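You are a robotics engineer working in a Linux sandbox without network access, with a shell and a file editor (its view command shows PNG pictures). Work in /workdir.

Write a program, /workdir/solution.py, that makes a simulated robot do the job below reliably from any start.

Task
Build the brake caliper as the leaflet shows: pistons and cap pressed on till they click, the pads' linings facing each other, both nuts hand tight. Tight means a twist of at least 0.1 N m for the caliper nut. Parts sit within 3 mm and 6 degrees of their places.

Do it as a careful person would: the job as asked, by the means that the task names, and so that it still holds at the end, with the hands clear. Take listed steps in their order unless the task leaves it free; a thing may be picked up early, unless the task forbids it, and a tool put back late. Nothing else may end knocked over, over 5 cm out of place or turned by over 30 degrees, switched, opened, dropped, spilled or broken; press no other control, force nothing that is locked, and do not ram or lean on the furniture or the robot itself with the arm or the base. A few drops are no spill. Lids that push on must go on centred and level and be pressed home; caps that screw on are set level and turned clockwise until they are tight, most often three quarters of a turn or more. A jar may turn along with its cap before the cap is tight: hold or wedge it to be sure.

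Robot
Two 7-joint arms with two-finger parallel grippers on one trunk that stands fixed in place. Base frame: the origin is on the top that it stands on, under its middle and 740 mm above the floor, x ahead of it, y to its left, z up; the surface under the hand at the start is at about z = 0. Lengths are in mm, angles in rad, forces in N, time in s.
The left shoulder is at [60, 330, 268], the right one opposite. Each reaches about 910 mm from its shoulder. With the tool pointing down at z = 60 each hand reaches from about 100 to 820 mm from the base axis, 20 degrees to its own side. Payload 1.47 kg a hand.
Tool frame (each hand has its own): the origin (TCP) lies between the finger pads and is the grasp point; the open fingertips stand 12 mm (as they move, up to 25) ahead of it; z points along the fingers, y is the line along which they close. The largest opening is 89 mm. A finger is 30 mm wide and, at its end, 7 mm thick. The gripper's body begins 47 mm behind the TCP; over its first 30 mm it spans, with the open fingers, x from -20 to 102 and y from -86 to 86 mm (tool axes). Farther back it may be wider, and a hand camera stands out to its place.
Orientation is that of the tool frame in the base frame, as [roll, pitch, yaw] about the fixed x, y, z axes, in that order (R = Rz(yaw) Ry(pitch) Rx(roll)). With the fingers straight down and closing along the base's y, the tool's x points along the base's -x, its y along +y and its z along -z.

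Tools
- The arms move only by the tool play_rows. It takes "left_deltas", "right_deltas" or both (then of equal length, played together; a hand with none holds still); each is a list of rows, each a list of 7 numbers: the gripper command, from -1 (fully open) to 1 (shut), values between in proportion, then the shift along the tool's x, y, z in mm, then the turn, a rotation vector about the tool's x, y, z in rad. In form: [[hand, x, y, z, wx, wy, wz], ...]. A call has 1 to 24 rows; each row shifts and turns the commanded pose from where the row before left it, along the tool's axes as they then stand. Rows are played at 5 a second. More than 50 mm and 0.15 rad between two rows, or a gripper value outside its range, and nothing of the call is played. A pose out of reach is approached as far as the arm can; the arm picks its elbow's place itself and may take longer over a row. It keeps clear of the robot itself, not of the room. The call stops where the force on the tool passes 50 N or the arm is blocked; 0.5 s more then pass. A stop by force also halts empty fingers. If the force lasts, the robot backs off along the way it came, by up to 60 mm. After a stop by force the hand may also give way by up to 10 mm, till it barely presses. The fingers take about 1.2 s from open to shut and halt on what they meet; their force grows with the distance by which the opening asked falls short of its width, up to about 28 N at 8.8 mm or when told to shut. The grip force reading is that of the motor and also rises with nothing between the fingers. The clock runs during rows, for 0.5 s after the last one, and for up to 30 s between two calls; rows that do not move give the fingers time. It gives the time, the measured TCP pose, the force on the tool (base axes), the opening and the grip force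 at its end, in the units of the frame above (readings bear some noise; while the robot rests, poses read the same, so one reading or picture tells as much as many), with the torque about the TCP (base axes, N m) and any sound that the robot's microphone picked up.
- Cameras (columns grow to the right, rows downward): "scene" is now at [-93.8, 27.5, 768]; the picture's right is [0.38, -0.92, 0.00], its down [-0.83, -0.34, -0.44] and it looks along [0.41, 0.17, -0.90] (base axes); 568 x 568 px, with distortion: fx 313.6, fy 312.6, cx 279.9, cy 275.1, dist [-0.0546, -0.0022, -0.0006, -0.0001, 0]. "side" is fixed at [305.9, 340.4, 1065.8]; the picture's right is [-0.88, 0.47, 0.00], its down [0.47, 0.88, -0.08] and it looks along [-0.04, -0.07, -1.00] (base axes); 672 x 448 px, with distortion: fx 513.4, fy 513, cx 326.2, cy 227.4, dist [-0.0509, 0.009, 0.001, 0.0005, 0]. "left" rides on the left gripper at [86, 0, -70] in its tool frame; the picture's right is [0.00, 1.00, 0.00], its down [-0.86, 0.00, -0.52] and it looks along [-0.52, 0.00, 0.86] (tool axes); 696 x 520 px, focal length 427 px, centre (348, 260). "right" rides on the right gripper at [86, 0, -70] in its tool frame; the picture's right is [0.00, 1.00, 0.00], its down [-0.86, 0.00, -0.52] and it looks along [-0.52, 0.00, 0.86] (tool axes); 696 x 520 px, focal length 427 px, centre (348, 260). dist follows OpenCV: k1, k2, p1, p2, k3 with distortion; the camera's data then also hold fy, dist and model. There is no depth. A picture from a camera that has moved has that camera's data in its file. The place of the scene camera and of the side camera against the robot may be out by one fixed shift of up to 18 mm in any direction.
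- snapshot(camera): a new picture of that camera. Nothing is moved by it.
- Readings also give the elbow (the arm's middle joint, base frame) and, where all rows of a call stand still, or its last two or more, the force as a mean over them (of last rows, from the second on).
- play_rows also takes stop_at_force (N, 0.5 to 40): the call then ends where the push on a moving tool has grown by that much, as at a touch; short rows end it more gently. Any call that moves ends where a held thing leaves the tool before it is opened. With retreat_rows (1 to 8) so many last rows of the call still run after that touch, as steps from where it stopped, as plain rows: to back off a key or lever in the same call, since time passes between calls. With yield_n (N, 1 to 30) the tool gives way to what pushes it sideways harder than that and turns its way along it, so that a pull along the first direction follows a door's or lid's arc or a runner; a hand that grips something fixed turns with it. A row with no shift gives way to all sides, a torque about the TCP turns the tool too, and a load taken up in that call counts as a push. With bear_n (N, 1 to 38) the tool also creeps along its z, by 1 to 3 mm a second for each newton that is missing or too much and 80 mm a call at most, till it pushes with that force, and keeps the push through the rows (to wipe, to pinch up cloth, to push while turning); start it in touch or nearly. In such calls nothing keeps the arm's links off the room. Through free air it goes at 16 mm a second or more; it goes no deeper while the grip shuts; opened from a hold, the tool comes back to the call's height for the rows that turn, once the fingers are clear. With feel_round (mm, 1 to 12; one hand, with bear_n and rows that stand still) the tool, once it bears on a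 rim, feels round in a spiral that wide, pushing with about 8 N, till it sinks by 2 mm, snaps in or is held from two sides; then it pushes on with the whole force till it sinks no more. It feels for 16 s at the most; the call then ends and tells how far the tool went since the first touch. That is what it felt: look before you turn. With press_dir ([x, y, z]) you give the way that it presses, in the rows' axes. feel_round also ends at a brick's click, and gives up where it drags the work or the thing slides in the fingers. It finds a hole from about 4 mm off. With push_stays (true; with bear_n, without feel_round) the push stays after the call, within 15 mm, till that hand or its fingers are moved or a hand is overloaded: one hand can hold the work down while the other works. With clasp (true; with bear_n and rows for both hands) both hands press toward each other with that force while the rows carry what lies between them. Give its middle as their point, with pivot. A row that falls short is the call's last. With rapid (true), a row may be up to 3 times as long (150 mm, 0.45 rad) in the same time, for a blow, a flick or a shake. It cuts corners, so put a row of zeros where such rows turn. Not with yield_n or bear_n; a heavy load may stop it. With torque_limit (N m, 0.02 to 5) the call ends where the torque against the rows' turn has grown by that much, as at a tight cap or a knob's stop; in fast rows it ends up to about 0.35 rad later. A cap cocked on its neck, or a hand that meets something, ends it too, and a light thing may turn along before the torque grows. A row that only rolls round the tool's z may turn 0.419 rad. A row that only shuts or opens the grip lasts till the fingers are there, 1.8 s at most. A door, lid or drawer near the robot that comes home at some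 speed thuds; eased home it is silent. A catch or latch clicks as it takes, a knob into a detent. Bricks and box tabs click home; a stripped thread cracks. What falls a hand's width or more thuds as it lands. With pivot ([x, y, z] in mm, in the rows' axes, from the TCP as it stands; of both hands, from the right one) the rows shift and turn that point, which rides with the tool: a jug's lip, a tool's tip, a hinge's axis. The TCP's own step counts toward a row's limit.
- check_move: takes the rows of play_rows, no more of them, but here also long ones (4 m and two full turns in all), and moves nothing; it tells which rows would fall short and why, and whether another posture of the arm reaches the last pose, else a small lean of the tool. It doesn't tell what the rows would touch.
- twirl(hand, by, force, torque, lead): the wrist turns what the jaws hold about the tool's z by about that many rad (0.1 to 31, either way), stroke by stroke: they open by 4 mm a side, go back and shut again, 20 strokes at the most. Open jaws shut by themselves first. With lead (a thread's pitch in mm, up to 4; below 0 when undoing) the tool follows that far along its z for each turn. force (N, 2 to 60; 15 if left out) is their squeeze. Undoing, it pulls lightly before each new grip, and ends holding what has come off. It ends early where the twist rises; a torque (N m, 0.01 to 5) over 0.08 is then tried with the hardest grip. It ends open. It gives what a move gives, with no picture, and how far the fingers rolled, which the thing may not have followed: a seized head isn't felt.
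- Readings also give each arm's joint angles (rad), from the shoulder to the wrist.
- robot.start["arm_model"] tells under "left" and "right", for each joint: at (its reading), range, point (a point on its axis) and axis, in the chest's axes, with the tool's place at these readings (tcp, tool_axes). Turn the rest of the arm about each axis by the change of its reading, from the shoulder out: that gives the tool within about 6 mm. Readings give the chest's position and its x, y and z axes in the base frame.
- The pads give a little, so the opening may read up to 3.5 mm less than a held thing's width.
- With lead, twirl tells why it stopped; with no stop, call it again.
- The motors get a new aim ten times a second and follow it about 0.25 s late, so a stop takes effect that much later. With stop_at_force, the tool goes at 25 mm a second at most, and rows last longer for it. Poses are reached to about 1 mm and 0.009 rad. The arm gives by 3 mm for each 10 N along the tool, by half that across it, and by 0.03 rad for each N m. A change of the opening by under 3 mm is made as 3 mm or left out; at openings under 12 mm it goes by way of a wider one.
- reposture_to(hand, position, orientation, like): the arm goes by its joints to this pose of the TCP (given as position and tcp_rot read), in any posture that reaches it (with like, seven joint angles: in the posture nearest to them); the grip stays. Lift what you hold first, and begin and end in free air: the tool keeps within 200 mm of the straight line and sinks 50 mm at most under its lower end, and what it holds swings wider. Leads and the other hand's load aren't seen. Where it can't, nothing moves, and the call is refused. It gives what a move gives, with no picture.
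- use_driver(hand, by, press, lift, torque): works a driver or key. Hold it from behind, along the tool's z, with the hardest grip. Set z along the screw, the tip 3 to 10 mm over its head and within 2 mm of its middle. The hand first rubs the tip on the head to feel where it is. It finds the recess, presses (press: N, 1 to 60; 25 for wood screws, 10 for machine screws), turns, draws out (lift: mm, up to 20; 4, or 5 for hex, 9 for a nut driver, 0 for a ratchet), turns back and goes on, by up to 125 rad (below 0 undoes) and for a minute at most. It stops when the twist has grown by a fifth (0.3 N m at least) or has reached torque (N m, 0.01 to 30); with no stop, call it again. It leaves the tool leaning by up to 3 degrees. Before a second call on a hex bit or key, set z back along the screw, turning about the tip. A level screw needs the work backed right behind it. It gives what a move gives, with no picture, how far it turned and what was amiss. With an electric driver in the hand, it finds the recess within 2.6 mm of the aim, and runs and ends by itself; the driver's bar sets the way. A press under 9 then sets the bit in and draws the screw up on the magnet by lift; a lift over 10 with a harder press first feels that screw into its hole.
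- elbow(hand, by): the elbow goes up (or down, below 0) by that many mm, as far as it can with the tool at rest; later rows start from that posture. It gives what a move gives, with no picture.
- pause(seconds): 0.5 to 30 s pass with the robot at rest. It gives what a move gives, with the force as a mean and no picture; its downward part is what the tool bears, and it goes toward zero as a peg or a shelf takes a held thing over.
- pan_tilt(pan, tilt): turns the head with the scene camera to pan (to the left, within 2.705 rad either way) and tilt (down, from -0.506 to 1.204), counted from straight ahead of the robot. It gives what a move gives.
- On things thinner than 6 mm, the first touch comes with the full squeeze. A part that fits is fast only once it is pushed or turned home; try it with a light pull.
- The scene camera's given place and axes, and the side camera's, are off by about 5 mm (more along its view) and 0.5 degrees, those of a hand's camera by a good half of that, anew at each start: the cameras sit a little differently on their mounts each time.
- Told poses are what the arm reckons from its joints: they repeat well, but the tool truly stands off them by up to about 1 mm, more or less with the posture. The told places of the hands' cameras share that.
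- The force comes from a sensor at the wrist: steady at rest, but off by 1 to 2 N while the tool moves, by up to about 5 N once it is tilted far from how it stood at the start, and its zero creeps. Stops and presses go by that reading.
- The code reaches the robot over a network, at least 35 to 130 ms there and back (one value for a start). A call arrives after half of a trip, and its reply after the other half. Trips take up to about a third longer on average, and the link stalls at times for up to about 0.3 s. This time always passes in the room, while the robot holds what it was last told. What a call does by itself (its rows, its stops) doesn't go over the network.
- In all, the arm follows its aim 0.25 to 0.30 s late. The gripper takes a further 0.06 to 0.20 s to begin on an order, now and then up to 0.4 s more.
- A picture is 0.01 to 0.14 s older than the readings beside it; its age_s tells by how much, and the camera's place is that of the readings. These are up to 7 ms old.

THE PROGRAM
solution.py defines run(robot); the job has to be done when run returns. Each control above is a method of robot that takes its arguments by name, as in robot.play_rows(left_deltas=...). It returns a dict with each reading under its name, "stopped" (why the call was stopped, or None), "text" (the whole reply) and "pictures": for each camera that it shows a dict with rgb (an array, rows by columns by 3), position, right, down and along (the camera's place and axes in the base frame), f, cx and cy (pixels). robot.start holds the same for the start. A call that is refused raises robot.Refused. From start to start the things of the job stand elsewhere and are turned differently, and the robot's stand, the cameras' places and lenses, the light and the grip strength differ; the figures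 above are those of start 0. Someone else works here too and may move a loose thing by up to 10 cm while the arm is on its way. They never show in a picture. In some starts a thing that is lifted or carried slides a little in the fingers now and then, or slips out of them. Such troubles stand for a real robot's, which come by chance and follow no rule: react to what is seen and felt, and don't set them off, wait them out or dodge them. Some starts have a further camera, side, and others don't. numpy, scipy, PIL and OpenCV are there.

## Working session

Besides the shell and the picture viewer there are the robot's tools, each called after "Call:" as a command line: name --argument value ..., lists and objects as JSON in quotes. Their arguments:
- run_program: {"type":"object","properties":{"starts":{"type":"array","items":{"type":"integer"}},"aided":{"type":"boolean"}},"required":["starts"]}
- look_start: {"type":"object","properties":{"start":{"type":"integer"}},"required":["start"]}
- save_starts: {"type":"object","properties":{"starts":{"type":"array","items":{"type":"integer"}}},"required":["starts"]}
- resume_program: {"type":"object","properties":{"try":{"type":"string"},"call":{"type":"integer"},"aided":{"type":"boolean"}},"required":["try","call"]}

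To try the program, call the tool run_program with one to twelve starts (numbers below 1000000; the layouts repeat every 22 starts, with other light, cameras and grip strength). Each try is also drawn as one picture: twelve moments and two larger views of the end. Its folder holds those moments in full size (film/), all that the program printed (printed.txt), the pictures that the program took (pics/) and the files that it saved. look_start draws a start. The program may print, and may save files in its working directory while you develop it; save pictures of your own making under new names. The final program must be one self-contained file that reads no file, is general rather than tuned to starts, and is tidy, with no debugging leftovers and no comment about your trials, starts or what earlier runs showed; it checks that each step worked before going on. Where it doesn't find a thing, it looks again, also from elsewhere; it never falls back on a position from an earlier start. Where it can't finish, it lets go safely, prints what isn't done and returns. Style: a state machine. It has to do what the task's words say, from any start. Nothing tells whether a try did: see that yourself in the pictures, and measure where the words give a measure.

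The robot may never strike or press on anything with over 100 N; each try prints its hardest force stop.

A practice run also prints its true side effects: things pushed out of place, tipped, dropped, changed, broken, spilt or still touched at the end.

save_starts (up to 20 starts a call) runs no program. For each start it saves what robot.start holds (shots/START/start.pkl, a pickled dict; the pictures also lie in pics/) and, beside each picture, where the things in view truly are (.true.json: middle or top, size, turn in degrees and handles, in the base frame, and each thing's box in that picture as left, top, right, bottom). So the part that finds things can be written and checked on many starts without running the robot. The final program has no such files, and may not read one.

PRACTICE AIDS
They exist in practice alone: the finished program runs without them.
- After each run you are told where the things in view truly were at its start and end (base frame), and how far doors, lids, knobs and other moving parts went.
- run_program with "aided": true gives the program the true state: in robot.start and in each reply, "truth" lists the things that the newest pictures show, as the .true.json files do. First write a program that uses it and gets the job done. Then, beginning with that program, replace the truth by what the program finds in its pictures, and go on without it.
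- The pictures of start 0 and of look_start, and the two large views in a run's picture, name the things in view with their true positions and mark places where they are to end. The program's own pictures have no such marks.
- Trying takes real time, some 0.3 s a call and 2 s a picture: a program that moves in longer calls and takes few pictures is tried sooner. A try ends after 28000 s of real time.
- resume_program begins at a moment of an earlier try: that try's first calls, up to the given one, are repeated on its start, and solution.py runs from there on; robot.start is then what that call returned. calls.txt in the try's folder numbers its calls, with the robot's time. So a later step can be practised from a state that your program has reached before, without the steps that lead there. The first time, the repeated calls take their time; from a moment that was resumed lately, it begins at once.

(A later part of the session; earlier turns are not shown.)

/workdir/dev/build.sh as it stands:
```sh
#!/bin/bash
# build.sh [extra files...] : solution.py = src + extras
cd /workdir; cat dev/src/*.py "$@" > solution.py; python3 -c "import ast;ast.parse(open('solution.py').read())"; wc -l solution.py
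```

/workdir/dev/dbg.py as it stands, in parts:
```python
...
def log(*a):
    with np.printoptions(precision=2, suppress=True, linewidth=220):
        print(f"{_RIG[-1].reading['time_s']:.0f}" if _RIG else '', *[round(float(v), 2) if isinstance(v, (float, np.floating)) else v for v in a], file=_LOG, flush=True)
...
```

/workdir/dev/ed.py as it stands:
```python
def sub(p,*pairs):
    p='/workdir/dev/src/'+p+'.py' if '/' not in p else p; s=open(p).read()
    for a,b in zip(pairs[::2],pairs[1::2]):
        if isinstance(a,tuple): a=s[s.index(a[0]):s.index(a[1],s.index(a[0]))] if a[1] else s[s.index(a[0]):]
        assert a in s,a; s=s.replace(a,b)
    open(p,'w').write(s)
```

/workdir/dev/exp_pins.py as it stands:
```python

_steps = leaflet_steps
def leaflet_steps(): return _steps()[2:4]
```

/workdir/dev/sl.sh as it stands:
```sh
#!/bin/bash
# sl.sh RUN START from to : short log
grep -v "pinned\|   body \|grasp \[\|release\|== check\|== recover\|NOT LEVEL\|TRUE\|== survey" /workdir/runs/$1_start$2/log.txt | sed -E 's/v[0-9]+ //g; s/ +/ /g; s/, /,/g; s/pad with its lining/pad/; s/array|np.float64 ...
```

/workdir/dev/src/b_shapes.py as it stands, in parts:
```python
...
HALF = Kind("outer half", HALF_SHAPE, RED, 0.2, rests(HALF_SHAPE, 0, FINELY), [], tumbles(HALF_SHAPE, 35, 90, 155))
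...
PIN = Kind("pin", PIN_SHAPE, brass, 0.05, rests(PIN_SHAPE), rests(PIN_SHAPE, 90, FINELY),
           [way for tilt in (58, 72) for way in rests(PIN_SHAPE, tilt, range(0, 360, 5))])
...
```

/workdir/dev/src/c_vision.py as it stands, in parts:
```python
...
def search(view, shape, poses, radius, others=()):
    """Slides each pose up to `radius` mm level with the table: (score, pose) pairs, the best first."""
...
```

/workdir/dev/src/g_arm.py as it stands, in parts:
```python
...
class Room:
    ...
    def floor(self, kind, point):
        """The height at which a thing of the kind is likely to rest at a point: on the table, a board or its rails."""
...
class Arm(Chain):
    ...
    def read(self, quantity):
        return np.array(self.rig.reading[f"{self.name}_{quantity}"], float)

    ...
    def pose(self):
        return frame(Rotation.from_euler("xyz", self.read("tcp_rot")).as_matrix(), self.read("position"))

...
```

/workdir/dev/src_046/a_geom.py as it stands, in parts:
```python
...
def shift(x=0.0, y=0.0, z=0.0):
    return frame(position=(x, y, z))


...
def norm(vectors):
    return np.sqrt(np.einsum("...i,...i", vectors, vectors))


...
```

```bash
cd /workdir; cat > dev/t_pin.py <<'E'
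import glob,re,os,sys,numpy as np
for f in sorted(glob.glob(f'/workdir/runs/{sys.argv[1]}*/log.txt')):
    L=open(f).read().split('\n'); T=open(os.path.dirname(f)+'/trace.txt').read().split('\n')
    tt=lambda l: float(re.sub(r'v\d+ ','',l).split()[0])
    for i,l in enumerate(L):
        if '== insert pin' in l:
            j=max(k for k in range(i) if '== pick pin' in L[k]); a,b=tt(L[j]),tt(l)
            seg=[x for x in T if x and a<float(x.split()[0])<b and ('stop_at' in x or 'feel' in x)]
            P=[np.array(eval(re.search(r'\} (\[.*?\]) F',x)[1])) for x in seg]
            print(f[14:26],re.search(r'lean (\S+)',L[j])[1],' | '.join(('feel' if 'feel' in x else 'T' if 'TOUCH' in x else '-')+str((p-P[-1]).round(1)) for x,p in zip(seg,P)))
            for x in L[j+1:i]: print('      ',re.sub(' +',' ',x)[:110])
E
python3 dev/t_pin.py 047; dev/sl.sh 047 450
```

```text
047_start401 20.28 T[0. 0. 0.]
       133 grasp [ 0.35 0.06 -0.5 -0.05 0.02 0.06] 0.85 
       v9 133 body [ 0.72 0.2 -0.19 0.06 -0.02 0.06] z 0.1 0.77 
       136 grasp [ 0.08 -0.01 -0.12 -0.07 0. 0.09] 0.84 
       v10 136 body [ 0.06 -0.13 0.19 0.03 0. 0.04] z 0.29 0.76 
       142 release [ -0.09 -0.27 -0.16 -0.26 0.36 -150.13] F [-0.3 0.4 0.3]
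047_start401 19.88 T[0. 0. 0.]
       202 grasp [ 0.55 -0. -1.08 0.51 0. -0.75] 0.63 
       v16 202 body [-0.63 -0.44 -0.3 -0.13 0.05 0.06] z -0.06 0.86 
       205 grasp [ 0.4 -0.02 -0.22 0.04 0. -0.07] 0.6 
       v17 205 body [-0.38 -0.06 0.31 -0.01 0.12 -0.11] z 0.25 0.76 
       212 release [ 0.17 -0.17 -0.73 -0.06 -0.15 15.03] F [-0.1 0.4 0.4]
047_start411 20.01 T[-1.7  1.7 19.2] | feel[0. 0. 0.]
       133 grasp [ 0.36 -0.02 1.36 0.02 0. -0.02] 0.64 
       v9 133 body [ 0.29 -0.24 0.42 -0.2 -0.15 0.06] z -0.62 0.8 
       136 grasp [-0.08 0.03 -0.01 -0.03 0. 0.05] 0.58 
       v10 136 body [ 0.07 0.48 -0.08 -0.08 -0.03 -0.06] z -0.71 0.76 
       148 release [ 0.75 -2.2 0.17 0.58 0.83 15.9 ] F [0.2 0.6 1.4]
047_start411 18.0 T[ 1.6  4.2 19.6] | feel[0.  0.1 0. ] | T[0. 0. 0.]
       214 grasp [-0.56 0.11 -0.5 0.19 0. -0.28] 0.57 
       v16 214 body [-0.48 -0.13 -0.05 -0.08 0.19 -0.08] z -0.63 0.79 
       217 grasp [-0.09 0.03 -0. -0.08 -0. 0.11] 0.54 
       v17 217 body [ 0.05 0.01 0.26 -0.04 0.06 -0.04] z -0.36 0.76 
       231 release [-0.74 -3.87 1.63 0.71 -0.3 -0.62] F [0.3 0.7 0.8]
047_start419 20.11 T[0. 0. 0.]
       126 grasp [-0.05 0.02 -0.1 -0.19 -0. 0.28] 0.72 
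       v9 126 body [-0.76 0.73 0.05 0.07 0.1 0.08] z -0.73 0.83 
       128 grasp [ 0.05 -0.03 -0.07 -0.13 0. 0.2 ] 0.68 
       v10 128 body [-0.09 0.05 -0.18 0.03 0.02 0.04] z -0.91 0.74 
       134 release [ 0.13 -0.2 0.53 -0.03 0.07 15.03] F [-0.1 -0.1 0.1]
047_start419 20.0 T[ 1.1 -2.  17.3] | feel[0. 0. 0.]
       192 grasp [ 0.23 -0.11 0.78 0.07 -0.01 -0.08] 0.8 
       v16 192 body [-0.19 -0.6 0.25 -0.01 -0.08 -0.05] z -0.68 0.78 
       194 grasp [-0.46 -0.01 0.48 0.04 -0.01 -0.05] 0.79 
       v17 194 body [ 0. 0.26 0.14 0.06 -0.04 -0.05] z -0.53 0.78 
       205 release [ 0.94 0.63 -0.19 -3.07 0.86 150.3 ] F [ 0.1 -0.1 0.3]
047_start420 20.11 T[0. 0. 0.]
       133 grasp [-0.23 0.07 0.81 -0.12 0. 0.17] 0.87 
       v9 133 body [-0.43 0.03 0.07 0.06 0.01 -0.07] z -0.25 0.79 
       136 grasp [-0.07 0.01 0.06 0.03 -0.01 -0.04] 0.87 
       v10 136 body [ 0.21 0.05 -0.08 -0.06 -0.02 0.01] z -0.33 0.77 
       142 release [ 0.02 -0.35 0.01 -0.46 0.05 -149.95] F [ 0. -0.4 0.9]
047_start420 30.2 T[ 2.4  0.9 17.3] | feel[0. 0. 0.]
       228 NOT LEVEL 0.12
       234 grasp [-0.1 0.1 1.12 -0.05 -0. 0.1 ] 0.75 
       v16 234 body [ 0.17 0.6 -0.34 0.04 0. 0.02] z -0.6 0.69 
       237 grasp [-0.01 0.06 0.05 -0.07 -0. 0.16] 0.65 
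       v17 237 body [ 0.05 0.05 0.12 0. -0.08 -0.05] z -0.49 0.7 
       247 release [ -1.55 -1.32 -0.01 -1.14 -0.93 135.26] F [0.5 0.2 1.3]
047_start426 9.91 T[0. 0. 0.]
       145 grasp [-0.06 -0.03 0.48 -0.05 0.02 0.05] 0.82 
       v9 145 body [ 0.43 0.23 -0.16 -0.02 -0.09 -0.24] z -0.24 0.85 
       148 grasp [ 0.04 -0.03 -0.09 0.04 -0. -0.02] 0.68 
       v10 148 body [-0.05 0.01 0.21 -0.05 0.03 -0.03] z -0.03 0.74 
       154 release [ 0.01 0.39 -0.28 0.09 0.1 -90.05] F [-0.1 0.3 0.5]
047_start426 10.08 T[0. 0. 0.]
       201 grasp [-0.27 0.09 -0.17 -0.24 0.01 -0.16] 0.83 
       v16 201 body [ 0.4 -0.03 0.16 0.07 -0.07 0.09] z -0.4 0.8 
       204 grasp [-0.02 0.02 -0.01 -0.09 0. -0.07] 0.79 
       v17 204 body [-0.23 0. 0.01 -0.01 0.03 -0.03] z -0.38 0.75 
       210 release [ 0.17 0.31 0.44 0.1 -0.02 -74.67] F [0.1 0.5 0.6]
047_start450 30.2 T[ 0.3  0.6 16.8] | feel[0. 0. 0.]
       238 grasp [-0.16 0.05 -0.55 -0.01 0. 0.03] 0.69 
       v17 238 body [-0.26 0.72 -0.28 -0.01 -0.12 -0.09] z 0.4 0.7 
       241 grasp [ 0.08 0.07 -0.11 -0.01 0. 0.02] 0.61 
       v18 241 body [ 0.01 -0.22 0.22 0.02 0.03 -0.07] z 0.62 0.73 
       248 release [ -0.64 0.22 -0.61 -0.16 0.17 -134.89] F [-2.4 -0.3 1.3]
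047_start450 21.35 T[ 1.8  3.3 17.5] | feel[0. 0. 0.]
       293 NOT LEVEL 0.11
       299 grasp [ 0.14 -0.14 1.48 0.05 -0. -0.06] 0.82 
       v24 299 body [ 2.78 -0.78 0.35 -0.14 -0.1 0.21] z 0.38 0.75 
       302 grasp [-0.31 -0.12 0.37 0.14 -0.01 -0.2 ] 0.81 
       v25 302 body [-0.01 0.46 -0.1 0.05 -0.07 -0.01] z 0.28 0.77 
       312 release [ -1.73 -2.57 0.54 -0.85 -1.65 165.31] F [-0.5 0.5 0.4]
97 !! inspect ('the pin is not where it was')
209 == inspect pin cpu1 [175.1 350.1 31.0] tilt 0.2 score 0.79
233 == pick pin cpu8 left [30. 0. 49.9] lean 30.2 gap 6.9 27.3 q6 1.3 
250 == insert pin cpu1 q6 1.46
269 == inspect pin cpu1 [174.6 392.1 34.2 ] tilt 1.6 score 0.7
293 == pick pin cpu6 left [24. -0. 52.7] lean 21.3 gap 6.9 27.8 q6 2.0 
315 == insert pin cpu2 q6 1.67
337 == finish cpu0
```

```bash
cd /workdir; python3 - <<'E'
import glob,re,os,sys,numpy as np
rows=[]
for f in sorted(glob.glob(f'/workdir/runs/0[34]*/log.txt')):
    if int(f[14:17]) not in (37,41,47): continue
    L=open(f).read().split('\n'); T=open(os.path.dirname(f)+'/trace.txt').read().split('\n')
    tt=lambda l: float(re.sub(r'v\d+ ','',l).split()[0])
    vec=lambda l: np.array(list(map(float,re.search(r'\[(.*?)\]',l)[1].split())))
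    for i,l in enumerate(L):
        if '== insert pin' in l:
            j=max(k for k in range(i) if '== pick pin' in L[k]); a,b=tt(L[j]),tt(l)
            h=max(k for k in range(j) if '== inspect pin' in L[k])
            seg=[x for x in T if x and a<float(x.split()[0])<b and ('stop_at' in x or 'feel' in x)]
            P=[np.array(eval(re.search(r'\} (\[.*?\]) F',x)[1])) for x in seg]
            rows.append((np.linalg.norm((P[0]-P[-1])[:2]).round(1),f[14:26],re.search(r'lean (\S+)',L[j])[1],vec(L[h]).round(1).tolist(),re.search(r'tilt.*',L[h])[0], re.findall(r'v\d+',' '.join(L[:h+1]))[-2:]))
for r in sorted(rows,reverse=True): print(*r)
E
```

```text
6.6 037_start411 19.37 [175.0, 378.3, 33.3] tilt 0.58 score 0.85 ['v30', 'v31']
6.6 037_start401 29.97 [175.1, 350.2, 30.1] tilt 0.14 score 0.85 ['v34', 'v35']
5.5 037_start411 17.62 [174.9, 339.1, 30.6] tilt 3.59 score 0.91 ['v37', 'v38']
4.5 047_start411 18.0 [174.9, 338.7, 33.7] tilt 2.07 score 0.88 ['v13', 'v14']
4.1 041_start420 30.02 [175.0, 349.8, 32.8] tilt 0.13 score 0.77 ['v29', 'v30']
3.8 047_start450 21.35 [174.7, 392.1, 34.2] tilt 1.68 score 0.7 ['v21', 'v22']
3.1 041_start419 20.0 [177.2, 361.5, 32.7] tilt 0.26 score 0.85 ['v30', 'v31']
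2.6 047_start420 30.2 [174.8, 349.9, 32.6] tilt 0.18 score 0.8 ['v13', 'v14']
2.4 047_start411 20.01 [174.8, 378.1, 33.7] tilt 0.74 score 0.86 ['v6', 'v7']
2.3 047_start419 20.0 [177.2, 361.3, 32.8] tilt 0.26 score 0.84 ['v13', 'v14']
2.2 041_start426 9.69 [175.8, 150.8, 31.7] tilt 0.4 score 0.85 ['v29', 'v30']
1.9 037_start404 10.03 [175.4, 190.4, 31.2] tilt 0.22 score 0.81 ['v23', 'v24']
1.7 041_start413 9.8 [225.2, 100.3, 31.7] tilt 0.31 score 0.88 ['v29', 'v30']
1.6 037_start410 10.03 [275.1, 290.5, 31.1] tilt 0.25 score 0.7 ['v31', 'v32']
1.5 037_start401 20.23 [175.0, 390.0, 30.5] tilt 0.08 score 0.79 ['v27', 'v28']
1.4 041_start419 20.0 [178.1, 401.2, 32.7] tilt 0.22 score 0.84 ['v23', 'v24']
1.3 041_start421 9.97 [174.9, 190.1, 31.2] tilt 0.04 score 0.82 ['v37', 'v38']
1.2 041_start418 20.0 [172.4, 382.0, 31.9] tilt 0.06 score 0.89 ['v23', 'v24']
0.9 041_start417 20.0 [175.1, 389.8, 31.9] tilt 0.17 score 0.78 ['v22', 'v23']
0.8 041_start415 10.09 [227.5, 211.4, 31.3] tilt 0.37 score 0.79 ['v22', 'v23']
0.7 047_start450 30.2 [175.1, 350.2, 31.0] tilt 0.24 score 0.79 ['v14', 'v15']
0.1 037_start403 10.2 [170.6, 152.0, 31.1] tilt 0.16 score 0.82 ['v38', 'v39']
0.0 047_start426 9.91 [175.7, 150.8, 31.6] tilt 0.09 score 0.88 ['v6', 'v7']
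0.0 047_start426 10.08 [175.9, 190.7, 31.4] tilt 0.26 score 0.83 ['v13', 'v14']
0.0 047_start420 20.11 [174.9, 389.6, 32.1] tilt 0.11 score 0.84 ['v6', 'v7']
0.0 047_start419 20.11 [178.1, 401.5, 31.0] tilt 0.34 score 0.77 ['v6', 'v7']
0.0 047_start401 20.28 [175.4, 390.3, 30.9] tilt 0.2 score 0.84 ['v6', 'v7']
0.0 047_start401 19.88 [175.0, 350.2, 30.1] tilt 0.22 score 0.84 ['v13', 'v14']
0.0 041_start426 9.97 [176.1, 190.6, 31.7] tilt 0.19 score 0.84 ['v22', 'v23']
0.0 041_start422 9.69 [175.2, 90.5, 32.1] tilt 0.19 score 0.87 ['v30', 'v31']
0.0 041_start422 10.09 [175.7, 50.3, 32.5] tilt 0.21 score 0.88 ['v23', 'v24']
0.0 041_start421 10.08 [174.9, 149.8, 30.8] tilt 0.09 score 0.83 ['v44', 'v45']
0.0 041_start420 20.0 [174.6, 389.6, 31.0] tilt 0.09 score 0.85 ['v22', 'v23']
0.0 041_start418 20.11 [169.3, 342.1, 31.7] tilt 0.14 score 0.89 ['v30', 'v31']
0.0 041_start417 30.31 [175.0, 350.1, 32.3] tilt 0.33 score 0.82 ['v29', 'v30']
0.0 041_start416 10.38 [175.4, 191.0, 31.2] tilt 0.67 score 0.73 ['v30', 'v31']
0.0 041_start416 10.11 [175.2, 150.9, 31.5] tilt 0.56 score 0.76 ['v23', 'v24']
0.0 041_start415 9.97 [227.2, 250.9, 31.6] tilt 0.26 score 0.89 ['v29', 'v30']
0.0 041_start414 9.97 [175.3, 150.4, 31.9] tilt 0.21 score 0.79 ['v37', 'v38']
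0.0 041_start414 9.8 [175.0, 189.9, 31.4] tilt 0.26 score 0.81 ['v30', 'v31']
0.0 041_start413 10.03 [225.3, 140.4, 32.0] tilt 0.3 score 0.86 ['v22', 'v23']
0.0 037_start410 10.03 [275.0, 250.4, 31.7] tilt 0.18 score 0.6 ['v38', 'v39']
0.0 037_start409 9.92 [229.5, 96.5, 31.5] tilt 0.22 score 0.82 ['v30', 'v31']
0.0 037_start409 10.32 [229.3, 136.6, 31.3] tilt 0.2 score 0.85 ['v23', 'v24']
0.0 037_start408 9.91 [174.8, 50.2, 31.6] tilt 0.2 score 0.75 ['v23', 'v24']
0.0 037_start408 10.03 [175.1, 90.2, 31.6] tilt 0.14 score 0.77 ['v30', 'v31']
0.0 037_start407 20.17 [174.9, 350.1, 32.2] tilt 0.31 score 0.88 ['v31', 'v32']
0.0 037_start407 20.0 [174.9, 390.0, 31.7] tilt 0.02 score 0.88 ['v24', 'v25']
0.0 037_start406 29.97 [175.4, 349.6, 31.7] tilt 0.03 score 0.85 ['v30', 'v31']
0.0 037_start406 20.01 [175.2, 390.3, 32.6] tilt 0.56 score 0.79 ['v23', 'v24']
0.0 037_start405 9.69 [224.6, 240.0, 31.3] tilt 0.27 score 0.88 ['v30', 'v31']
0.0 037_start405 9.68 [224.3, 200.1, 31.2] tilt 0.27 score 0.85 ['v23', 'v24']
0.0 037_start404 10.03 [175.7, 149.6, 31.8] tilt 0.16 score 0.8 ['v30', 'v31']
0.0 037_start403 9.91 [172.8, 191.6, 31.0] tilt 0.15 score 0.79 ['v31', 'v32']
0.0 037_start402 20.11 [175.0, 389.9, 31.4] tilt 0.13 score 0.83 ['v22', 'v23']
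0.0 037_start402 20.0 [175.2, 350.3, 32.7] tilt 0.2 score 0.83 ['v29', 'v30']
0.0 037_start400 9.92 [175.1, 90.4, 31.8] tilt 0.35 score 0.87 ['v23', 'v24']
0.0 037_start400 10.09 [175.2, 50.3, 31.8] tilt 0.2 score 0.89 ['v30', 'v31']
```

```bash
cd /workdir/dev; cat src/h_find.py; sed -n 30,187p src/b_shapes.py
```

```text
# --------------------------------------------------------------------------- finding things

TABLE = np.array([(70, -540), (500, 620)], float)
SURE, DOUBTFUL = 0.58, 0.45
MOUNTS = np.array([(60, 330), (60, -330), (0, 0)])
FINE = (4, 2.5, 1.5)


def around(thing, reach=None):
    """The area within some reach of a thing's centre; by default that which it may cover."""
    return thing.centre[:2] + np.array([[-1], [1]]) * (reach or thing.shape.radius)


def slack_of(kind, height):
    return [10, 10, height, kind.wobble, kind.wobble, 0.2]


def along_sight(view, shape, pose, rise):
    """The pose raised without changing its place in the view."""
    sight = view.eye - apply(pose, shape.centre)
    return shift(*sight * rise / sight[2]) @ pose


def spun(shape, pose, axis):
    """The pose after half a turn about an axis through the shape's centre."""
    centre = apply(pose, shape.centre)
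    return shift(*centre) @ turn(PI * axis) @ shift(*-centre) @ pose


def colour_share(view, thing, others):
    """What share of the thing's image has its colour. A pin that stands among other things mirrors theirs."""
    if thing.kind is PIN and abs(thing.pose[2, 2]) > 0.7 and others:
        return 1.0
    rim = cv2.convexHull(np.float32(drawn_edges(view, thing.shape, thing.pose, others)[1]))[:, 0]
    middle = (rim.min(0) + rim.max(0)) / 2
    inner, outer = (sample(view.smooth, np.vstack([middle + (rim - middle) * size for size in sizes]))
                    for sizes in ((0.25, 0.5, 0.75), (1.7, 2.2)))
    from_below = {LOWER_PAD: UPPER_PAD, UPPER_PAD: LOWER_PAD} if (view.eye - thing.centre) @ thing.pose[:3, 2] < 0 else {}
    return from_below.get(thing.kind, thing.kind).colour(inner, outer).mean()


def rated(views, kind, pose, others=()):
    """The thing at that pose, with a score for how much the views look like it."""
    thing = Thing(kind, pose)
    scores, shares = np.array([likeness(view, kind.shape, pose, others) for view in views]).T
    if shares.max() > 0:
        scores *= [0.4 + 0.6 * colour_share(view, thing, others) if share else 0 for view, share in zip(views, shares)]
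        if kind is PISTON and abs(pose[2, 2]) < 0.5:
            # A lying piston mirrors the table, so its outline is faint; the streaks along its side make up for that.
            scores += [0.35 * (likeness(view, PISTON_STREAKS, pose, others)[0] - 0.3) for view in views]
        thing.score = float(np.average(scores, weights=shares) * np.sqrt(shares.max()))
    return thing


def is_free(things, view, kind, point):
    """Whether a thing of the kind could lie at the point and be seen there."""
    if norm(MOUNTS - point[:2]).min() < 70:
        return False
    sight = point + unit(view.eye - point) * np.r_[0, Shape.RAY_STEPS][:, None]
    for thing in things:
        if thing.kind is PAD_BOARD and kind is not PARTS_BOARD:
            taken = norm(apply(inverse(thing.pose), point)[:2] - SOCKETS).min() < 13
        else:
            taken = thing.kind is not PARTS_BOARD and min(thing.distance(sight).min(), norm(thing.centre - point) - 10) < 3
        if taken:
            return False
    return True


def sightings(view, kind, ways, room, things, area, level):
    """Rough poses at which a view may show a thing of the kind that is none of the known things, the best first.

    With a `level` it is looked for at that height at least, and also on top of the known things.
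    """
    shape = kind.shape
    seen = view.on_plane(np.array([(0, 0), (1, 0), (0, 0.7), (1, 0.7), (0.5, 1)]) * view.size, 0)[:, :2]
    low, high = np.maximum(seen.min(0), area[0]), np.minimum(seen.max(0), area[1])
    if (high <= low).any():
        return []
    plan = view.from_above(low - 2 * shape.radius, high + 2 * shape.radius,
                           min(view.scale_at([*(low + high) / 2, 0]), 30 / shape.radius, 2.0))
    for thing in things:
        if thing.kind not in (PAD_BOARD, PARTS_BOARD, LEAFLET):
            for layer in thing.shape.layers:
                corners = apply(thing.pose, layer.corners)
                if not level or thing.kind is kind or corners[:, 2].max() > level + 20:
                    plan.blank(corners)
    height = max(apply(way, shape.corners)[:, 2].max() for way in [*ways, *kind.upright])
    tiles = np.ceil((high - low) / (0.35 * view.eye[2] * max(1.5 if level else 1, shape.radius / height))).astype(int)
    found = []
    for tile in np.ndindex(*tiles):
        place = low + (high - low) * np.add(tile, 0.5) / tiles
        poses = [shift(*place, max(level, room.floor(kind, place))) @ way for way in ways]
        found += search(plan, shape, poses, 0.55 * ((high - low) / tiles).max())[:12]
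    found.sort(key=lambda entry: -entry[0])
    return (pose for _, pose in found if is_free(things, view, kind, apply(pose, shape.centre)))


def recognised(view, kind, ways, room, things, area=TABLE, places=3, level=0):
    """The likeliest sightings in a view, fitted and rated."""
    groups = {}
    for pose in sightings(view, kind, ways, room, things, area, level):
        place = next((key for key in groups if norm(key - pose[:3, 3]) < kind.shape.radius), tuple(pose[:3, 3]))
        if place in groups or len(groups) < places:
            groups.setdefault(place, []).append(pose)
    found = []
    for pose in (pose for group in groups.values() for pose in group[:7 if kind.name == BODY.name else 3]):
        rise = max(level, room.floor(kind, apply(pose, kind.shape.centre))) - apply(pose, kind.shape.corners)[:, 2].min()
        pose = along_sight(view, kind.shape, pose, rise)
        reach = max(4.0, kind.shape.radius * view.scale_at(apply(pose, kind.shape.centre)) / 14)
        for start in (pose, spun(kind.shape, pose, Z)):
            fitted = fit([view], kind.shape, start, slack_of(kind, 4 if kind is HALF else 0.1), (reach, 0.7 * reach, *FINE[1:]))
            found.append(rated([view], kind, fitted))
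    return sorted(found, key=lambda thing: -thing.score)


def distinct(things):
    """The things without those that take the place of an earlier one."""
    kept = []
    for thing in things:
        if all(norm(thing.centre - other.centre) > 1.4 * thing.shape.radius for other in kept):
            kept.append(thing)
    return kept


def pinned_down(views, kind, poses, others=()):
    """The best that can be made of some rough poses with views from different sides."""
    found = []
    for view, pose in poses:
        heights = [along_sight(view, kind.shape, pose, rise) for rise in np.arange(-12, 12.5, 1.5)]
        pose = max(heights, key=lambda option: sum(likeness(v, kind.shape, option, others)[0] for v in views))
        found.append(rated(views, kind, fit(views, kind.shape, pose, slack_of(kind, 3), (6, *FINE), others), others))
    return max(found, key=lambda thing: thing.score, default=None)


def ends_told_apart(views, cap):
    """A lying cap, turned end for end if need be: a dark groove runs round it near its closed end."""
    def brightness(view, pose):
        facing = CAP_GROOVE[0, :, :2] @ unit(apply(inverse(pose), view.eye)[:2]) > 4
        return sample(view.smooth, view.project(apply(pose, CAP_GROOVE[:, facing]))).mean((1, 2)).min()

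    poses = [cap.pose, spun(cap.shape, cap.pose, cap.pose[:3, 0])]
    return replace(cap, pose=min(poses, key=lambda pose: np.prod([brightness(view, pose) for view in views])))


def seen_closely(views, part, room, others, may_have_tumbled):
    """The part as two close views show it, at or near the place where it is thought to be."""
    def matches(ways):
        return [(view, thing.pose) for view, level in itertools.product(views, {0, foot * (foot > 11 and may_have_tumbled)})
                for thing in recognised(view, kind, ways, room, others, around(part, 25), 2, level)[:3]]

    def merit(thing):
        mark, side = MARKS.get(kind, (None, 0))
        if side * thing.pose[2, 2] < 0.7:
            return thing.score
        return thing.score + (0.3 if np.mean([likeness(view, mark, thing.pose, others)[0] for view in views]) > 0.4 else -0.1)

    kind, foot = part.kind, apply(part.pose, part.shape.corners)[:, 2].min()
    guesses = [(part.pose, 5)] + [(shift(z=14) @ part.pose, 12)] * may_have_tumbled
    poses = [(view, search(view, kind.shape, [pose], reach, others)[0][1]) for view in views for pose, reach in guesses]
    poses += matches(kind.upright + kind.fallen) + (matches(kind.tumbled) if may_have_tumbled else [])
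    found = [pinned_down(views, kind, [pose], others) for pose in poses]
    for thing, body in itertools.product(found, room.all(BODY)):
        if kind is PISTON and thing.pose[2, 2] < 0.7 and body.holds_place_of(thing):
            thing.score = 0.0  # It is only an empty bore.
    best = max(found, key=merit)
    return ends_told_apart(views, best) if kind is CAP and abs(best.pose[2, 2]) < 0.5 else best


def seen_in_seat(views, kind, seat, others):
    """The best match for a part in or just over its seat, upright or cocked."""
    def match(poses):
        found = pinned_down(views, kind, poses, others)
        if kind is PISTON:
            # The rim of an empty bore looks like a piston's, but it has no mouth.
            found.score = min(found.score, max(likeness(view, PISTON_MOUTH, found.pose, others)[0] for view in views))
        return found

    upright = match(itertools.product(views, (seat, shift(z=8) @ seat)))
    if upright.score > SURE:
        return upright
    centre, most = kind.shape.centre, min(0.4, 8 / kind.shape.radius)
    tilts = np.vstack([circle(most * ring / 3, corners=6 * ring) for ring in (1, 2, 3)])
    poses = [seat @ shift(*centre + 12 * Z) @ turn([*tilt, 0]) @ shift(*-centre) for tilt in tilts]
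    cocked = match((view, pose) for view in views for _, pose in search(view, kind.shape, poses, 10, others)[:4])
    return cocked if cocked.score > SURE + 0.07 else upright


def pins_in_sockets(views, board):
    """Pins that may stand in the board's sockets. They hardly show against it, so they get the benefit of the doubt."""
    poses = [board.pose @ shift(*socket, BOARD_TOP) for socket in SOCKETS]
    return [Thing(PIN, pose, 0.22 + max(rated([view], PIN, pose, [board]).score for view in views)) for pose in poses]


def leaflet_in(views, pose, spans, step):
    """The leaflet's pose within `spans` (x, y, turn) of a rough one: it is brighter inside its rim than outside."""
    middle = LEAFLET_SHAPE.points.mean(0)
    rims = middle + (LEAFLET_SHAPE.points - middle) * (1 + np.array([-step, step])[:, None, None] / 150)

    def contrast(view, option):
        pixels = view.project(apply(option, rims))
        inside, outside = np.log(sample(view.smooth, pixels).min(-1) + 10)
        return np.tanh(2 * (inside - outside)) @ view.shows(pixels).all(0)

    strides = step * np.array([1, 1.5, 0.005])
    grid = itertools.product(*(np.arange(-span, span + stride / 2, stride) for span, stride in zip(spans, strides)))
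    options = [nudged(pose, np.array([x, y, 0, 0, 0, angle])) for x, y, angle in grid]
    return max(options, key=lambda option: sum(contrast(view, option) for view in views))


def cloth_in(view):
    """A heap for the cloth that the scene camera shows, if there is any."""
    mask = cv2.morphologyEx(RUST(view.smooth, None).astype(np.uint8), cv2.MORPH_CLOSE, np.ones((3, 3)))
    mask = cv2.morphologyEx(mask, cv2.MORPH_OPEN, np.ones((9, 9)))
    heaps = []
    for contour in cv2.findContours(mask, cv2.RETR_EXTERNAL, cv2.CHAIN_APPROX_SIMPLE)[0]:
        outline = hull(view.on_plane(contour[:, 0], 15)[:, :2])
        middle = outline.mean(0)
        if ConvexHull(outline).volume > 15000 and middle[0] > 400 and np.ptp(outline, axis=0).max() < 600:
            layers = [Layer((outline - middle) * size, 0, top, edges="t") for size, top in ((0.85, 30), (0.65, 110))]
            heaps.append(Thing(Kind("cloth", Shape(layers, 20), RUST, 0, []), shift(*middle)))
    return heaps


def pad_shape(plate, lining):
    blocks = [Layer(rectangle(*sorted((1.05 * side, 35.4 * side)), -23.9, 8.7, 1.2), *lining, edges="tb") for side in SIDES]
    ears = [Layer(hull(circle(7.85, ear), circle(7.85, (ear[0], 8))), *plate, [circle(4.3, ear)], "tb") for ear in EARS]
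    return Shape([Layer(rectangle(-38, 38, -25.9, 11.1, 4.2), *plate, edges="tb"), *blocks, *ears], 1.5)


BODY_SHAPE = body_shape()
HALF_SHAPE = Shape(half_layers(0))
CLOSED_BODY_SHAPE = Shape(BODY_SHAPE.layers + half_layers(TOWER_TOP))
LOWER_PAD_SHAPE, UPPER_PAD_SHAPE = pad_shape((0, 4), (4, 8.7)), pad_shape((5, 9), (0, 5))
PISTON_SHAPE = Shape([Layer(circle(14.5), 0, 1.5, edges="b"), Layer(circle(16), 1.5, 10, edges="bs"),
                      Layer(circle(16), 10, 21.4, [circle(12.4)], "s"),
                      Layer(circle(15.6), 21.4, 22, [circle(12.4)], "t")], 1.5)
PISTON_MOUTH = Shape([Layer(circle(12.4), 21.9, 22, edges="t")], 1.5)
PISTON_STREAKS = Shape([Layer(circle(16, corners=36), 4, 18, edges="s")], 3.0, streaked=True)
PIN_SHAPE = Shape([Layer(circle(1.95), 0, 1.5, edges="b"), Layer(circle(3.4), 1.5, 43.5),
                   Layer(circle(1.95), 43.5, 45, edges="t")], 1.2)
NUT_SHAPE = Shape([Layer(circle(8.5), 0, 1.2, [circle(4.3)], "tb"),
                   Layer(circle(7.5, corners=6), 1.2, 12, [circle(4.3)], "ts")], 1.0)
CAP_SHAPE = Shape([Layer(circle(6), 0, 11.5), Layer(circle(5), 11.5, 13, edges="t")], 1.0)
CAP_MOUTH = Shape([Layer(circle(3.7), 0, 0.1, edges="b")], 1.0)
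CAP_GROOVE = np.array([np.c_[circle(6), np.full(48, z)] for z in np.arange(8, 10.6, 0.5)])

SOCKETS = [(45, -50), (85, -50)]
PAD_BOARD_SHAPE = Shape([Layer(rectangle(-115, 115, -90, 90), 0, BOARD_TOP, edges="t"),
                         *[Layer(rectangle(x - 3, x + 3, 18, 62), 8, 16.5, edges="") for x in (-70, -40, 40, 70)],
                         *[Layer(circle(20.5, (x, -50)), 8, 12, [circle(17, (x, -50))], "") for x in (-75, -12)],
                         *[Layer(circle(9, at), 8, 23, [circle(4, at)], "t") for at in SOCKETS]], 4.0)
PARTS_BOARD_SHAPE = Shape([Layer(rectangle(-95, 95, -90, 90), 0, BOARD_TOP, edges="t"),
                           *[Layer(rectangle(x - 4, x + 4, 15, 65), 8, 18, edges="t") for x in (-30, 30)],
                           *[Layer(circle(3.3, (x, -50)), 8, 16, edges="") for x in (-55, 0, 55)]], 4.0)
LEAFLET_SHAPE = Shape([Layer(hull([(75, 0), (73, 0), (-75, 262), (-77, 261)]), -210, 210),
                       Layer(hull([(70, 0), (-118, 0), (-76, 252)]), -205, 205, edges="")], 10.0)


def resting(shape, pose):
    """The pose shifted till the shape stands on the plane z = 0 with its centre over the origin."""
    return shift(*-apply(pose, shape.centre)[:2], -apply(pose, shape.corners)[:, 2].min()) @ pose


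def rests(shape, tilt=0, headings=(0,), spins=(0,)):
    """Ways to lie on the table with the given tilt of the shape's z; the angles are in degrees."""
    return [resting(shape, turn(Z * a) @ turn(Y * b) @ turn(Z * c))
            for a, b, c in np.radians(list(itertools.product(headings, [tilt], spins)))]


def tinted(lowest_hue, highest_hue, saturation):
    """A test for colours between red (hue 0) and yellow (hue 1)."""
    def test(colours, _):
        red, green, blue = np.moveaxis(colours, -1, 0)
        hue = (green - blue) / np.maximum(red - blue, 1)
        return (hue > lowest_hue) & (hue < highest_hue) & (red - blue > saturation * red + 3)
    return test


def black(colours, surroundings):
    return colours.max(-1) < 0.7 * np.percentile(surroundings.max(-1), 70)


def grey(colours, _):
    return ~ORANGE(colours, None)


def unlikeness(colours, surroundings):
    return np.percentile(norm(np.log(colours + 15)[:, None] - np.log(surroundings + 15)), 20, axis=1)


def standing_out(colours, surroundings):
    return (unlikeness(colours, surroundings) > 0.15) & ~ORANGE(colours, None)


def chrome(colours, surroundings):
    """Much of it mirrors its surroundings, but not all."""
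    return np.minimum(1, 2.5 * np.mean((unlikeness(colours, surroundings) > 0.25) & ~ORANGE(colours, None)))


def brass(colours, surroundings):
    return standing_out(colours, surroundings) & tinted(0.4, 1.0, 0.3)(colours, None)


def any_colour(colours, _):
    return np.ones(len(colours), bool)


@dataclass(eq=False)
class Kind:
    """A sort of thing. It mostly lies in the ways `upright` and `fallen`, after a drop also in the `tumbled` ones.

    `wobble` tells how far it may tilt from them.
    """

    name: str
    shape: Shape
    colour: callable
    wobble: float
    upright: list
    fallen: list = field(default_factory=list)
    tumbled: list = field(default_factory=list)


def tumbles(shape, *tilts):
    """Ways for a flat shape to lie upside down or to lean on something."""
    headings = range(0, 360, 10)
    return rests(shape, 180, headings) + [way for tilt in tilts for way in rests(shape, tilt, headings, (0, 90, 180, 270))]


RED, RUST = tinted(-0.4, 0.2, 0.2), tinted(0.14, 0.42, 0.4)
ORANGE, COPPER = tinted(0.12, 0.5, 0.6), tinted(0.1, 0.7, 0.42)
FINELY, COARSELY = range(0, 180, 5), range(0, 360, 20)
LEAFLET = Kind("leaflet", LEAFLET_SHAPE, any_colour, 0.001, rests(LEAFLET_SHAPE, 90, [90], [90]))
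PAD_BOARD = Kind("pad board", PAD_BOARD_SHAPE, any_colour, 0.001, rests(PAD_BOARD_SHAPE, 0, FINELY))
PARTS_BOARD = Kind("parts board", PARTS_BOARD_SHAPE, any_colour, 0.001, rests(PARTS_BOARD_SHAPE, 0, FINELY))
BODY = Kind("caliper body", BODY_SHAPE, any_colour, 0.001, rests(BODY_SHAPE, 0, FINELY))
CLOSED_BODY = replace(BODY, shape=CLOSED_BODY_SHAPE)
HALF = Kind("outer half", HALF_SHAPE, RED, 0.2, rests(HALF_SHAPE, 0, FINELY), [], tumbles(HALF_SHAPE, 35, 90, 155))
LOWER_PAD, UPPER_PAD = (Kind(f"pad with its lining {side}", shape, colour, 0.1, rests(shape, 0, range(0, 360, 6)), [],
                             tumbles(shape, 30, 65, 115, 150))
                        for side, shape, colour in (("up", LOWER_PAD_SHAPE, grey), ("down", UPPER_PAD_SHAPE, COPPER)))
PISTON = Kind("piston", PISTON_SHAPE, chrome, 0.05, rests(PISTON_SHAPE),
              rests(PISTON_SHAPE, 90, range(0, 360, 10)) + rests(PISTON_SHAPE, 180),
              [way for tilt in (25, 65, 115, 155) for way in rests(PISTON_SHAPE, tilt, COARSELY)])
PIN = Kind("pin", PIN_SHAPE, brass, 0.05, rests(PIN_SHAPE), rests(PIN_SHAPE, 90, FINELY),
           [way for tilt in (58, 72) for way in rests(PIN_SHAPE, tilt, range(0, 360, 5))])
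NUT = Kind("nut", NUT_SHAPE, standing_out, 0.15, rests(NUT_SHAPE, 0, range(0, 60, 15)),
           rests(NUT_SHAPE, 37, COARSELY, (0, 30)) + rests(NUT_SHAPE, 98, COARSELY, (0, 30)),
           rests(NUT_SHAPE, 180, range(0, 60, 15)))
CAP = Kind("cap", CAP_SHAPE, black, 0.05, rests(CAP_SHAPE), rests(CAP_SHAPE, 90, COARSELY), rests(CAP_SHAPE, 180))
FLAT_PARTS = (LOWER_PAD, UPPER_PAD, HALF)
# These parts have much the same outline either way up; a mark on their top (1) or bottom (-1) tells which it is.
MARKS = {PISTON: (PISTON_MOUTH, 1), CAP: (CAP_MOUTH, -1), HALF: (Shape(HALF_SHAPE.layers[-2:], 1.0), 1)}


@dataclass(eq=False)
class Thing:
    kind: Kind
    pose: np.ndarray
    score: float = 0.0

    @property
    def shape(self):
        return self.kind.shape

    @property
    def centre(self):
        return apply(self.pose, self.shape.centre)

    def distance(self, points):
        return self.shape.distance(apply(inverse(self.pose), points))

    def holds_place_of(self, other):
        """Whether the other thing's centre lies in this one or in its hollow."""
        core = np.ptp(self.shape.corners, axis=0).min() / 2 if self.kind in (PISTON, NUT) else 0
        return min(self.distance(other.centre), norm(self.centre - other.centre) - core) < 2

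    def hides(self, points, eye):
        return self.shape.hides(*(apply(inverse(self.pose), p) for p in (points, eye)))
```

```bash
cd /workdir/dev; python3 - <<'E'
from ed import sub
sub('k_job','''        if part.pose[2, 2] > 0.997 and kind not in (PIN, HALF):
''','''        if part.pose[2, 2] > 0.997 and kind is not HALF:
''','''            afloat = part.pose[2, 3] - self.room.floor(kind, part.centre)
            if abs(afloat) < 6:
                part.pose = shift(z=np.clip(afloat, -1.2, 1.2) - afloat) @ part.pose
''','''            afloat, most = part.pose[2, 3] - self.room.floor(kind, part.centre), 0.3 if kind is PIN else 1.2
            if abs(afloat) < 6:
                part.pose = shift(z=np.clip(afloat, -most, most) - afloat) @ part.pose
''')
E
./build.sh /workdir/dev/dbg.py /workdir/dev/exp_pins.py
```

```text
2253 solution.py
```

Call:
run_program --starts '[450,411,420,419]' --aided true

```text
start 450: the program ran to its end; ended at 227 s after 125 calls; force stops 0; side effects: none; picture: runs/048_start450/film.png
truly, at the start (base frame, mm): caliper body middle [146.0, 178.0, 60.0], turned 3.0 degrees; pad pin middle [175.0, 390.0, 32.0], turned -90.0 degrees; brake pad middle [271.0, 490.0, 23.0], turned -90.0 degrees; brake pad middle [271.0, 380.0, 23.0], turned 90.0 degrees; outer caliper half middle [284.0, 27.0, 36.0], turned 55.0 degrees; brake piston middle [175.0, 510.0, 20.0], turned -90.0 degrees; caliper nut middle [194.0, -105.0, 15.0], turned -40.0 degrees; brake piston middle [175.0, 447.0, 20.0], turned -90.0 degrees; caliper nut middle [136.0, -102.0, 8.0], turned -85.0 degrees; bleed nipple cap middle [150.0, -12.0, 16.0], turned -142.0 degrees; orange t-shirt middle [467.0, -48.0, 44.0], its own corners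 (two of the hem, then the upper outer ends) [[373.0, -56.0, 4.0], [477.0, -29.0, 2.0], [386.0, -177.0, 12.0], [398.0, 12.0, 1.0]], the middle of its top edge [577.0, -80.0, 5.0], 12% lying open; caliper parts board middle [229.0, -6.0, 9.0], turned -82.0 degrees; brake caliper leaflet middle [468.0, 316.0, 133.0], turned -90.0 degrees
truly, at the end (base frame, mm): caliper body middle [146.0, 178.0, 60.0], turned 3.0 degrees; pad pin middle [171.0, 200.0, 61.0], turned -138.0 degrees; brake pad middle [271.0, 490.0, 23.0], turned -90.0 degrees; pad pin middle [119.0, 197.0, 61.0], turned 124.0 degrees; brake pad middle [271.0, 380.0, 23.0], turned 90.0 degrees; outer caliper half middle [284.0, 27.0, 36.0], turned 55.0 degrees; brake piston middle [175.0, 510.0, 20.0], turned -90.0 degrees; caliper nut middle [194.0, -105.0, 15.0], turned -40.0 degrees; brake piston middle [175.0, 447.0, 20.0], turned -90.0 degrees; caliper nut middle [136.0, -102.0, 8.0], turned -85.0 degrees; bleed nipple cap middle [150.0, -12.0, 16.0], turned -142.0 degrees; orange t-shirt middle [467.0, -48.0, 44.0], its own corners (two of the hem, then the upper outer ends) [[373.0, -56.0, 4.0], [477.0, -29.0, 2.0], [386.0, -177.0, 12.0], [398.0, 12.0, 1.0]], the middle of its top edge [577.0, -80.0, 5.0], 12% lying open
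The caliper is built.

start 411: the program ran to its end; ended at 298 s after 155 calls; force stops 0; side effects: none; picture: runs/048_start411/film.png
truly, at the start (base frame, mm): caliper body middle [255.0, 225.0, 60.0], turned -180.0 degrees; pad pin middle [175.0, 379.0, 32.0], turned -91.0 degrees; brake pad middle [273.0, 477.0, 23.0], turned -91.0 degrees; pad pin middle [174.0, 339.0, 32.0], turned -91.0 degrees; brake pad middle [271.0, 367.0, 23.0], turned 89.0 degrees; outer caliper half middle [254.0, 23.0, 36.0], turned -103.0 degrees; brake piston middle [177.0, 498.0, 20.0], turned -91.0 degrees; caliper nut middle [186.0, -117.0, 6.0], turned 102.0 degrees; brake piston middle [176.0, 436.0, 20.0], turned -91.0 degrees; caliper nut middle [131.0, -119.0, 6.0], turned -74.0 degrees; bleed nipple cap middle [186.0, 21.0, 16.0], turned -131.0 degrees; orange t-shirt middle [467.0, -48.0, 44.0], its own corners (two of the hem, then the upper outer ends) [[373.0, -56.0, 4.0], [477.0, -29.0, 2.0], [386.0, -177.0, 12.0], [398.0, 12.0, 1.0]], the middle of its top edge [577.0, -80.0, 5.0], 12% lying open; brake caliper leaflet middle [508.0, 287.0, 133.0], turned -90.0 degrees; caliper parts board middle [215.0, 32.0, 9.0], turned -103.0 degrees
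truly, at the end (base frame, mm): caliper body middle [255.0, 225.0, 60.0], turned -180.0 degrees; pad pin middle [229.0, 204.0, 61.0], turned -161.0 degrees; brake pad middle [273.0, 477.0, 23.0], turned -91.0 degrees; pad pin middle [281.0, 204.0, 61.0], turned 165.0 degrees; brake pad middle [271.0, 367.0, 23.0], turned 89.0 degrees; outer caliper half middle [254.0, 23.0, 36.0], turned -103.0 degrees; brake piston middle [177.0, 499.0, 20.0], turned -91.0 degrees; caliper nut middle [186.0, -117.0, 6.0], turned 102.0 degrees; brake piston middle [176.0, 436.0, 20.0], turned -91.0 degrees; caliper nut middle [131.0, -119.0, 6.0], turned -74.0 degrees; bleed nipple cap middle [186.0, 21.0, 16.0], turned -131.0 degrees; orange t-shirt middle [467.0, -48.0, 44.0], its own corners (two of the hem, then the upper outer ends) [[373.0, -56.0, 4.0], [477.0, -29.0, 2.0], [386.0, -177.0, 12.0], [398.0, 12.0, 1.0]], the middle of its top edge [577.0, -80.0, 5.0], 12% lying open
The caliper is built.

start 420: the program ran to its end; ended at 292 s after 154 calls; force stops 0; side effects: none; picture: runs/048_start420/film.png
truly, at the start (base frame, mm): caliper body middle [219.0, 175.0, 60.0], turned 3.0 degrees; pad pin middle [175.0, 390.0, 32.0], turned -90.0 degrees; brake pad middle [271.0, 490.0, 23.0], turned -90.0 degrees; pad pin middle [175.0, 350.0, 32.0], turned -90.0 degrees; brake pad middle [271.0, 380.0, 23.0], turned 90.0 degrees; outer caliper half middle [144.0, -98.0, 27.0], turned 138.0 degrees; brake piston middle [215.0, 481.0, 20.0], turned 3.0 degrees; caliper nut middle [325.0, -2.0, 6.0], turned -113.0 degrees; brake piston middle [211.0, 386.0, 20.0], turned -103.0 degrees; caliper nut middle [213.0, 60.0, 15.0], turned -139.0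 degrees; bleed nipple cap middle [188.0, -9.0, 16.0], turned 85.0 degrees; orange t-shirt middle [467.0, -48.0, 44.0], its own corners (two of the hem, then the upper outer ends) [[373.0, -56.0, 4.0], [477.0, -29.0, 2.0], [386.0, -177.0, 12.0], [398.0, 12.0, 1.0]], the middle of its top edge [577.0, -80.0, 5.0], 12% lying open; brake caliper leaflet middle [472.0, 314.0, 133.0], turned -100.0 degrees; caliper parts board middle [225.0, -15.0, 9.0], turned -90.0 degrees
truly, at the end (base frame, mm): caliper body middle [219.0, 175.0, 60.0], turned 3.0 degrees; pad pin middle [245.0, 196.0, 61.0], turned -144.0 degrees; brake pad middle [271.0, 490.0, 23.0], turned -90.0 degrees; pad pin middle [193.0, 195.0, 61.0], turned 136.0 degrees; brake pad middle [271.0, 380.0, 23.0], turned 90.0 degrees; outer caliper half middle [144.0, -98.0, 27.0], turned 138.0 degrees; brake piston middle [215.0, 481.0, 20.0], turned 3.0 degrees; caliper nut middle [325.0, -2.0, 6.0], turned -113.0 degrees; brake piston middle [211.0, 386.0, 20.0], turned -103.0 degrees; caliper nut middle [213.0, 60.0, 15.0], turned -139.0 degrees; bleed nipple cap middle [188.0, -9.0, 16.0], turned 85.0 degrees; orange t-shirt middle [467.0, -48.0, 44.0], its own corners (two of the hem, then the upper outer ends) [[373.0, -56.0, 4.0], [477.0, -29.0, 2.0], [386.0, -177.0, 12.0], [398.0, 12.0, 1.0]], the middle of its top edge [577.0, -80.0, 5.0], 12% lying open
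The caliper is built.

start 419: the program ran to its end; ended at 237 s after 134 calls; force stops 0; side effects: none; picture: runs/048_start419/film.png
truly, at the start (base frame, mm): caliper body middle [212.0, 222.0, 60.0], turned -178.0 degrees; pad pin middle [178.0, 402.0, 32.0], turned -91.0 degrees; brake pad middle [276.0, 500.0, 23.0], turned -91.0 degrees; pad pin middle [177.0, 362.0, 32.0], turned -91.0 degrees; brake pad middle [274.0, 390.0, 23.0], turned 89.0 degrees; outer caliper half middle [323.0, 61.0, 24.0], turned -82.0 degrees; brake piston middle [180.0, 522.0, 20.0], turned -91.0 degrees; caliper nut middle [164.0, 2.0, 15.0], turned 85.0 degrees; brake piston middle [179.0, 459.0, 20.0], turned -91.0 degrees; caliper nut middle [224.0, -62.0, 15.0], turned -141.0 degrees; bleed nipple cap middle [203.0, 11.0, 16.0], turned 91.0 degrees; orange t-shirt middle [467.0, -48.0, 44.0], its own corners (two of the hem, then the upper outer ends) [[373.0, -56.0, 4.0], [477.0, -29.0, 2.0], [386.0, -177.0, 12.0], [398.0, 12.0, 1.0]], the middle of its top edge [577.0, -80.0, 5.0], 12% lying open; brake caliper leaflet middle [503.0, 342.0, 133.0], turned -91.0 degrees; caliper parts board middle [222.0, -4.0, 9.0], turned -87.0 degrees; brake pad board middle [229.0, 446.0, 12.0], turned -91.0 degrees
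truly, at the end (base frame, mm): caliper body middle [212.0, 222.0, 60.0], turned -178.0 degrees; pad pin middle [187.0, 201.0, 61.0], turned -162.0 degrees; brake pad middle [276.0, 500.0, 23.0], turned -91.0 degrees; pad pin middle [239.0, 203.0, 61.0], turned -30.0 degrees; brake pad middle [274.0, 390.0, 23.0], turned 89.0 degrees; outer caliper half middle [323.0, 61.0, 24.0], turned -82.0 degrees; brake piston middle [180.0, 522.0, 20.0], turned -91.0 degrees; caliper nut middle [164.0, 2.0, 15.0], turned 85.0 degrees; brake piston middle [179.0, 459.0, 20.0], turned -91.0 degrees; caliper nut middle [224.0, -62.0, 15.0], turned -141.0 degrees; bleed nipple cap middle [203.0, 11.0, 16.0], turned 91.0 degrees; orange t-shirt middle [467.0, -48.0, 44.0], its own corners (two of the hem, then the upper outer ends) [[373.0, -56.0, 4.0], [477.0, -29.0, 2.0], [386.0, -177.0, 12.0], [398.0, 12.0, 1.0]], the middle of its top edge [577.0, -80.0, 5.0], 12% lying open
The caliper is built.
```

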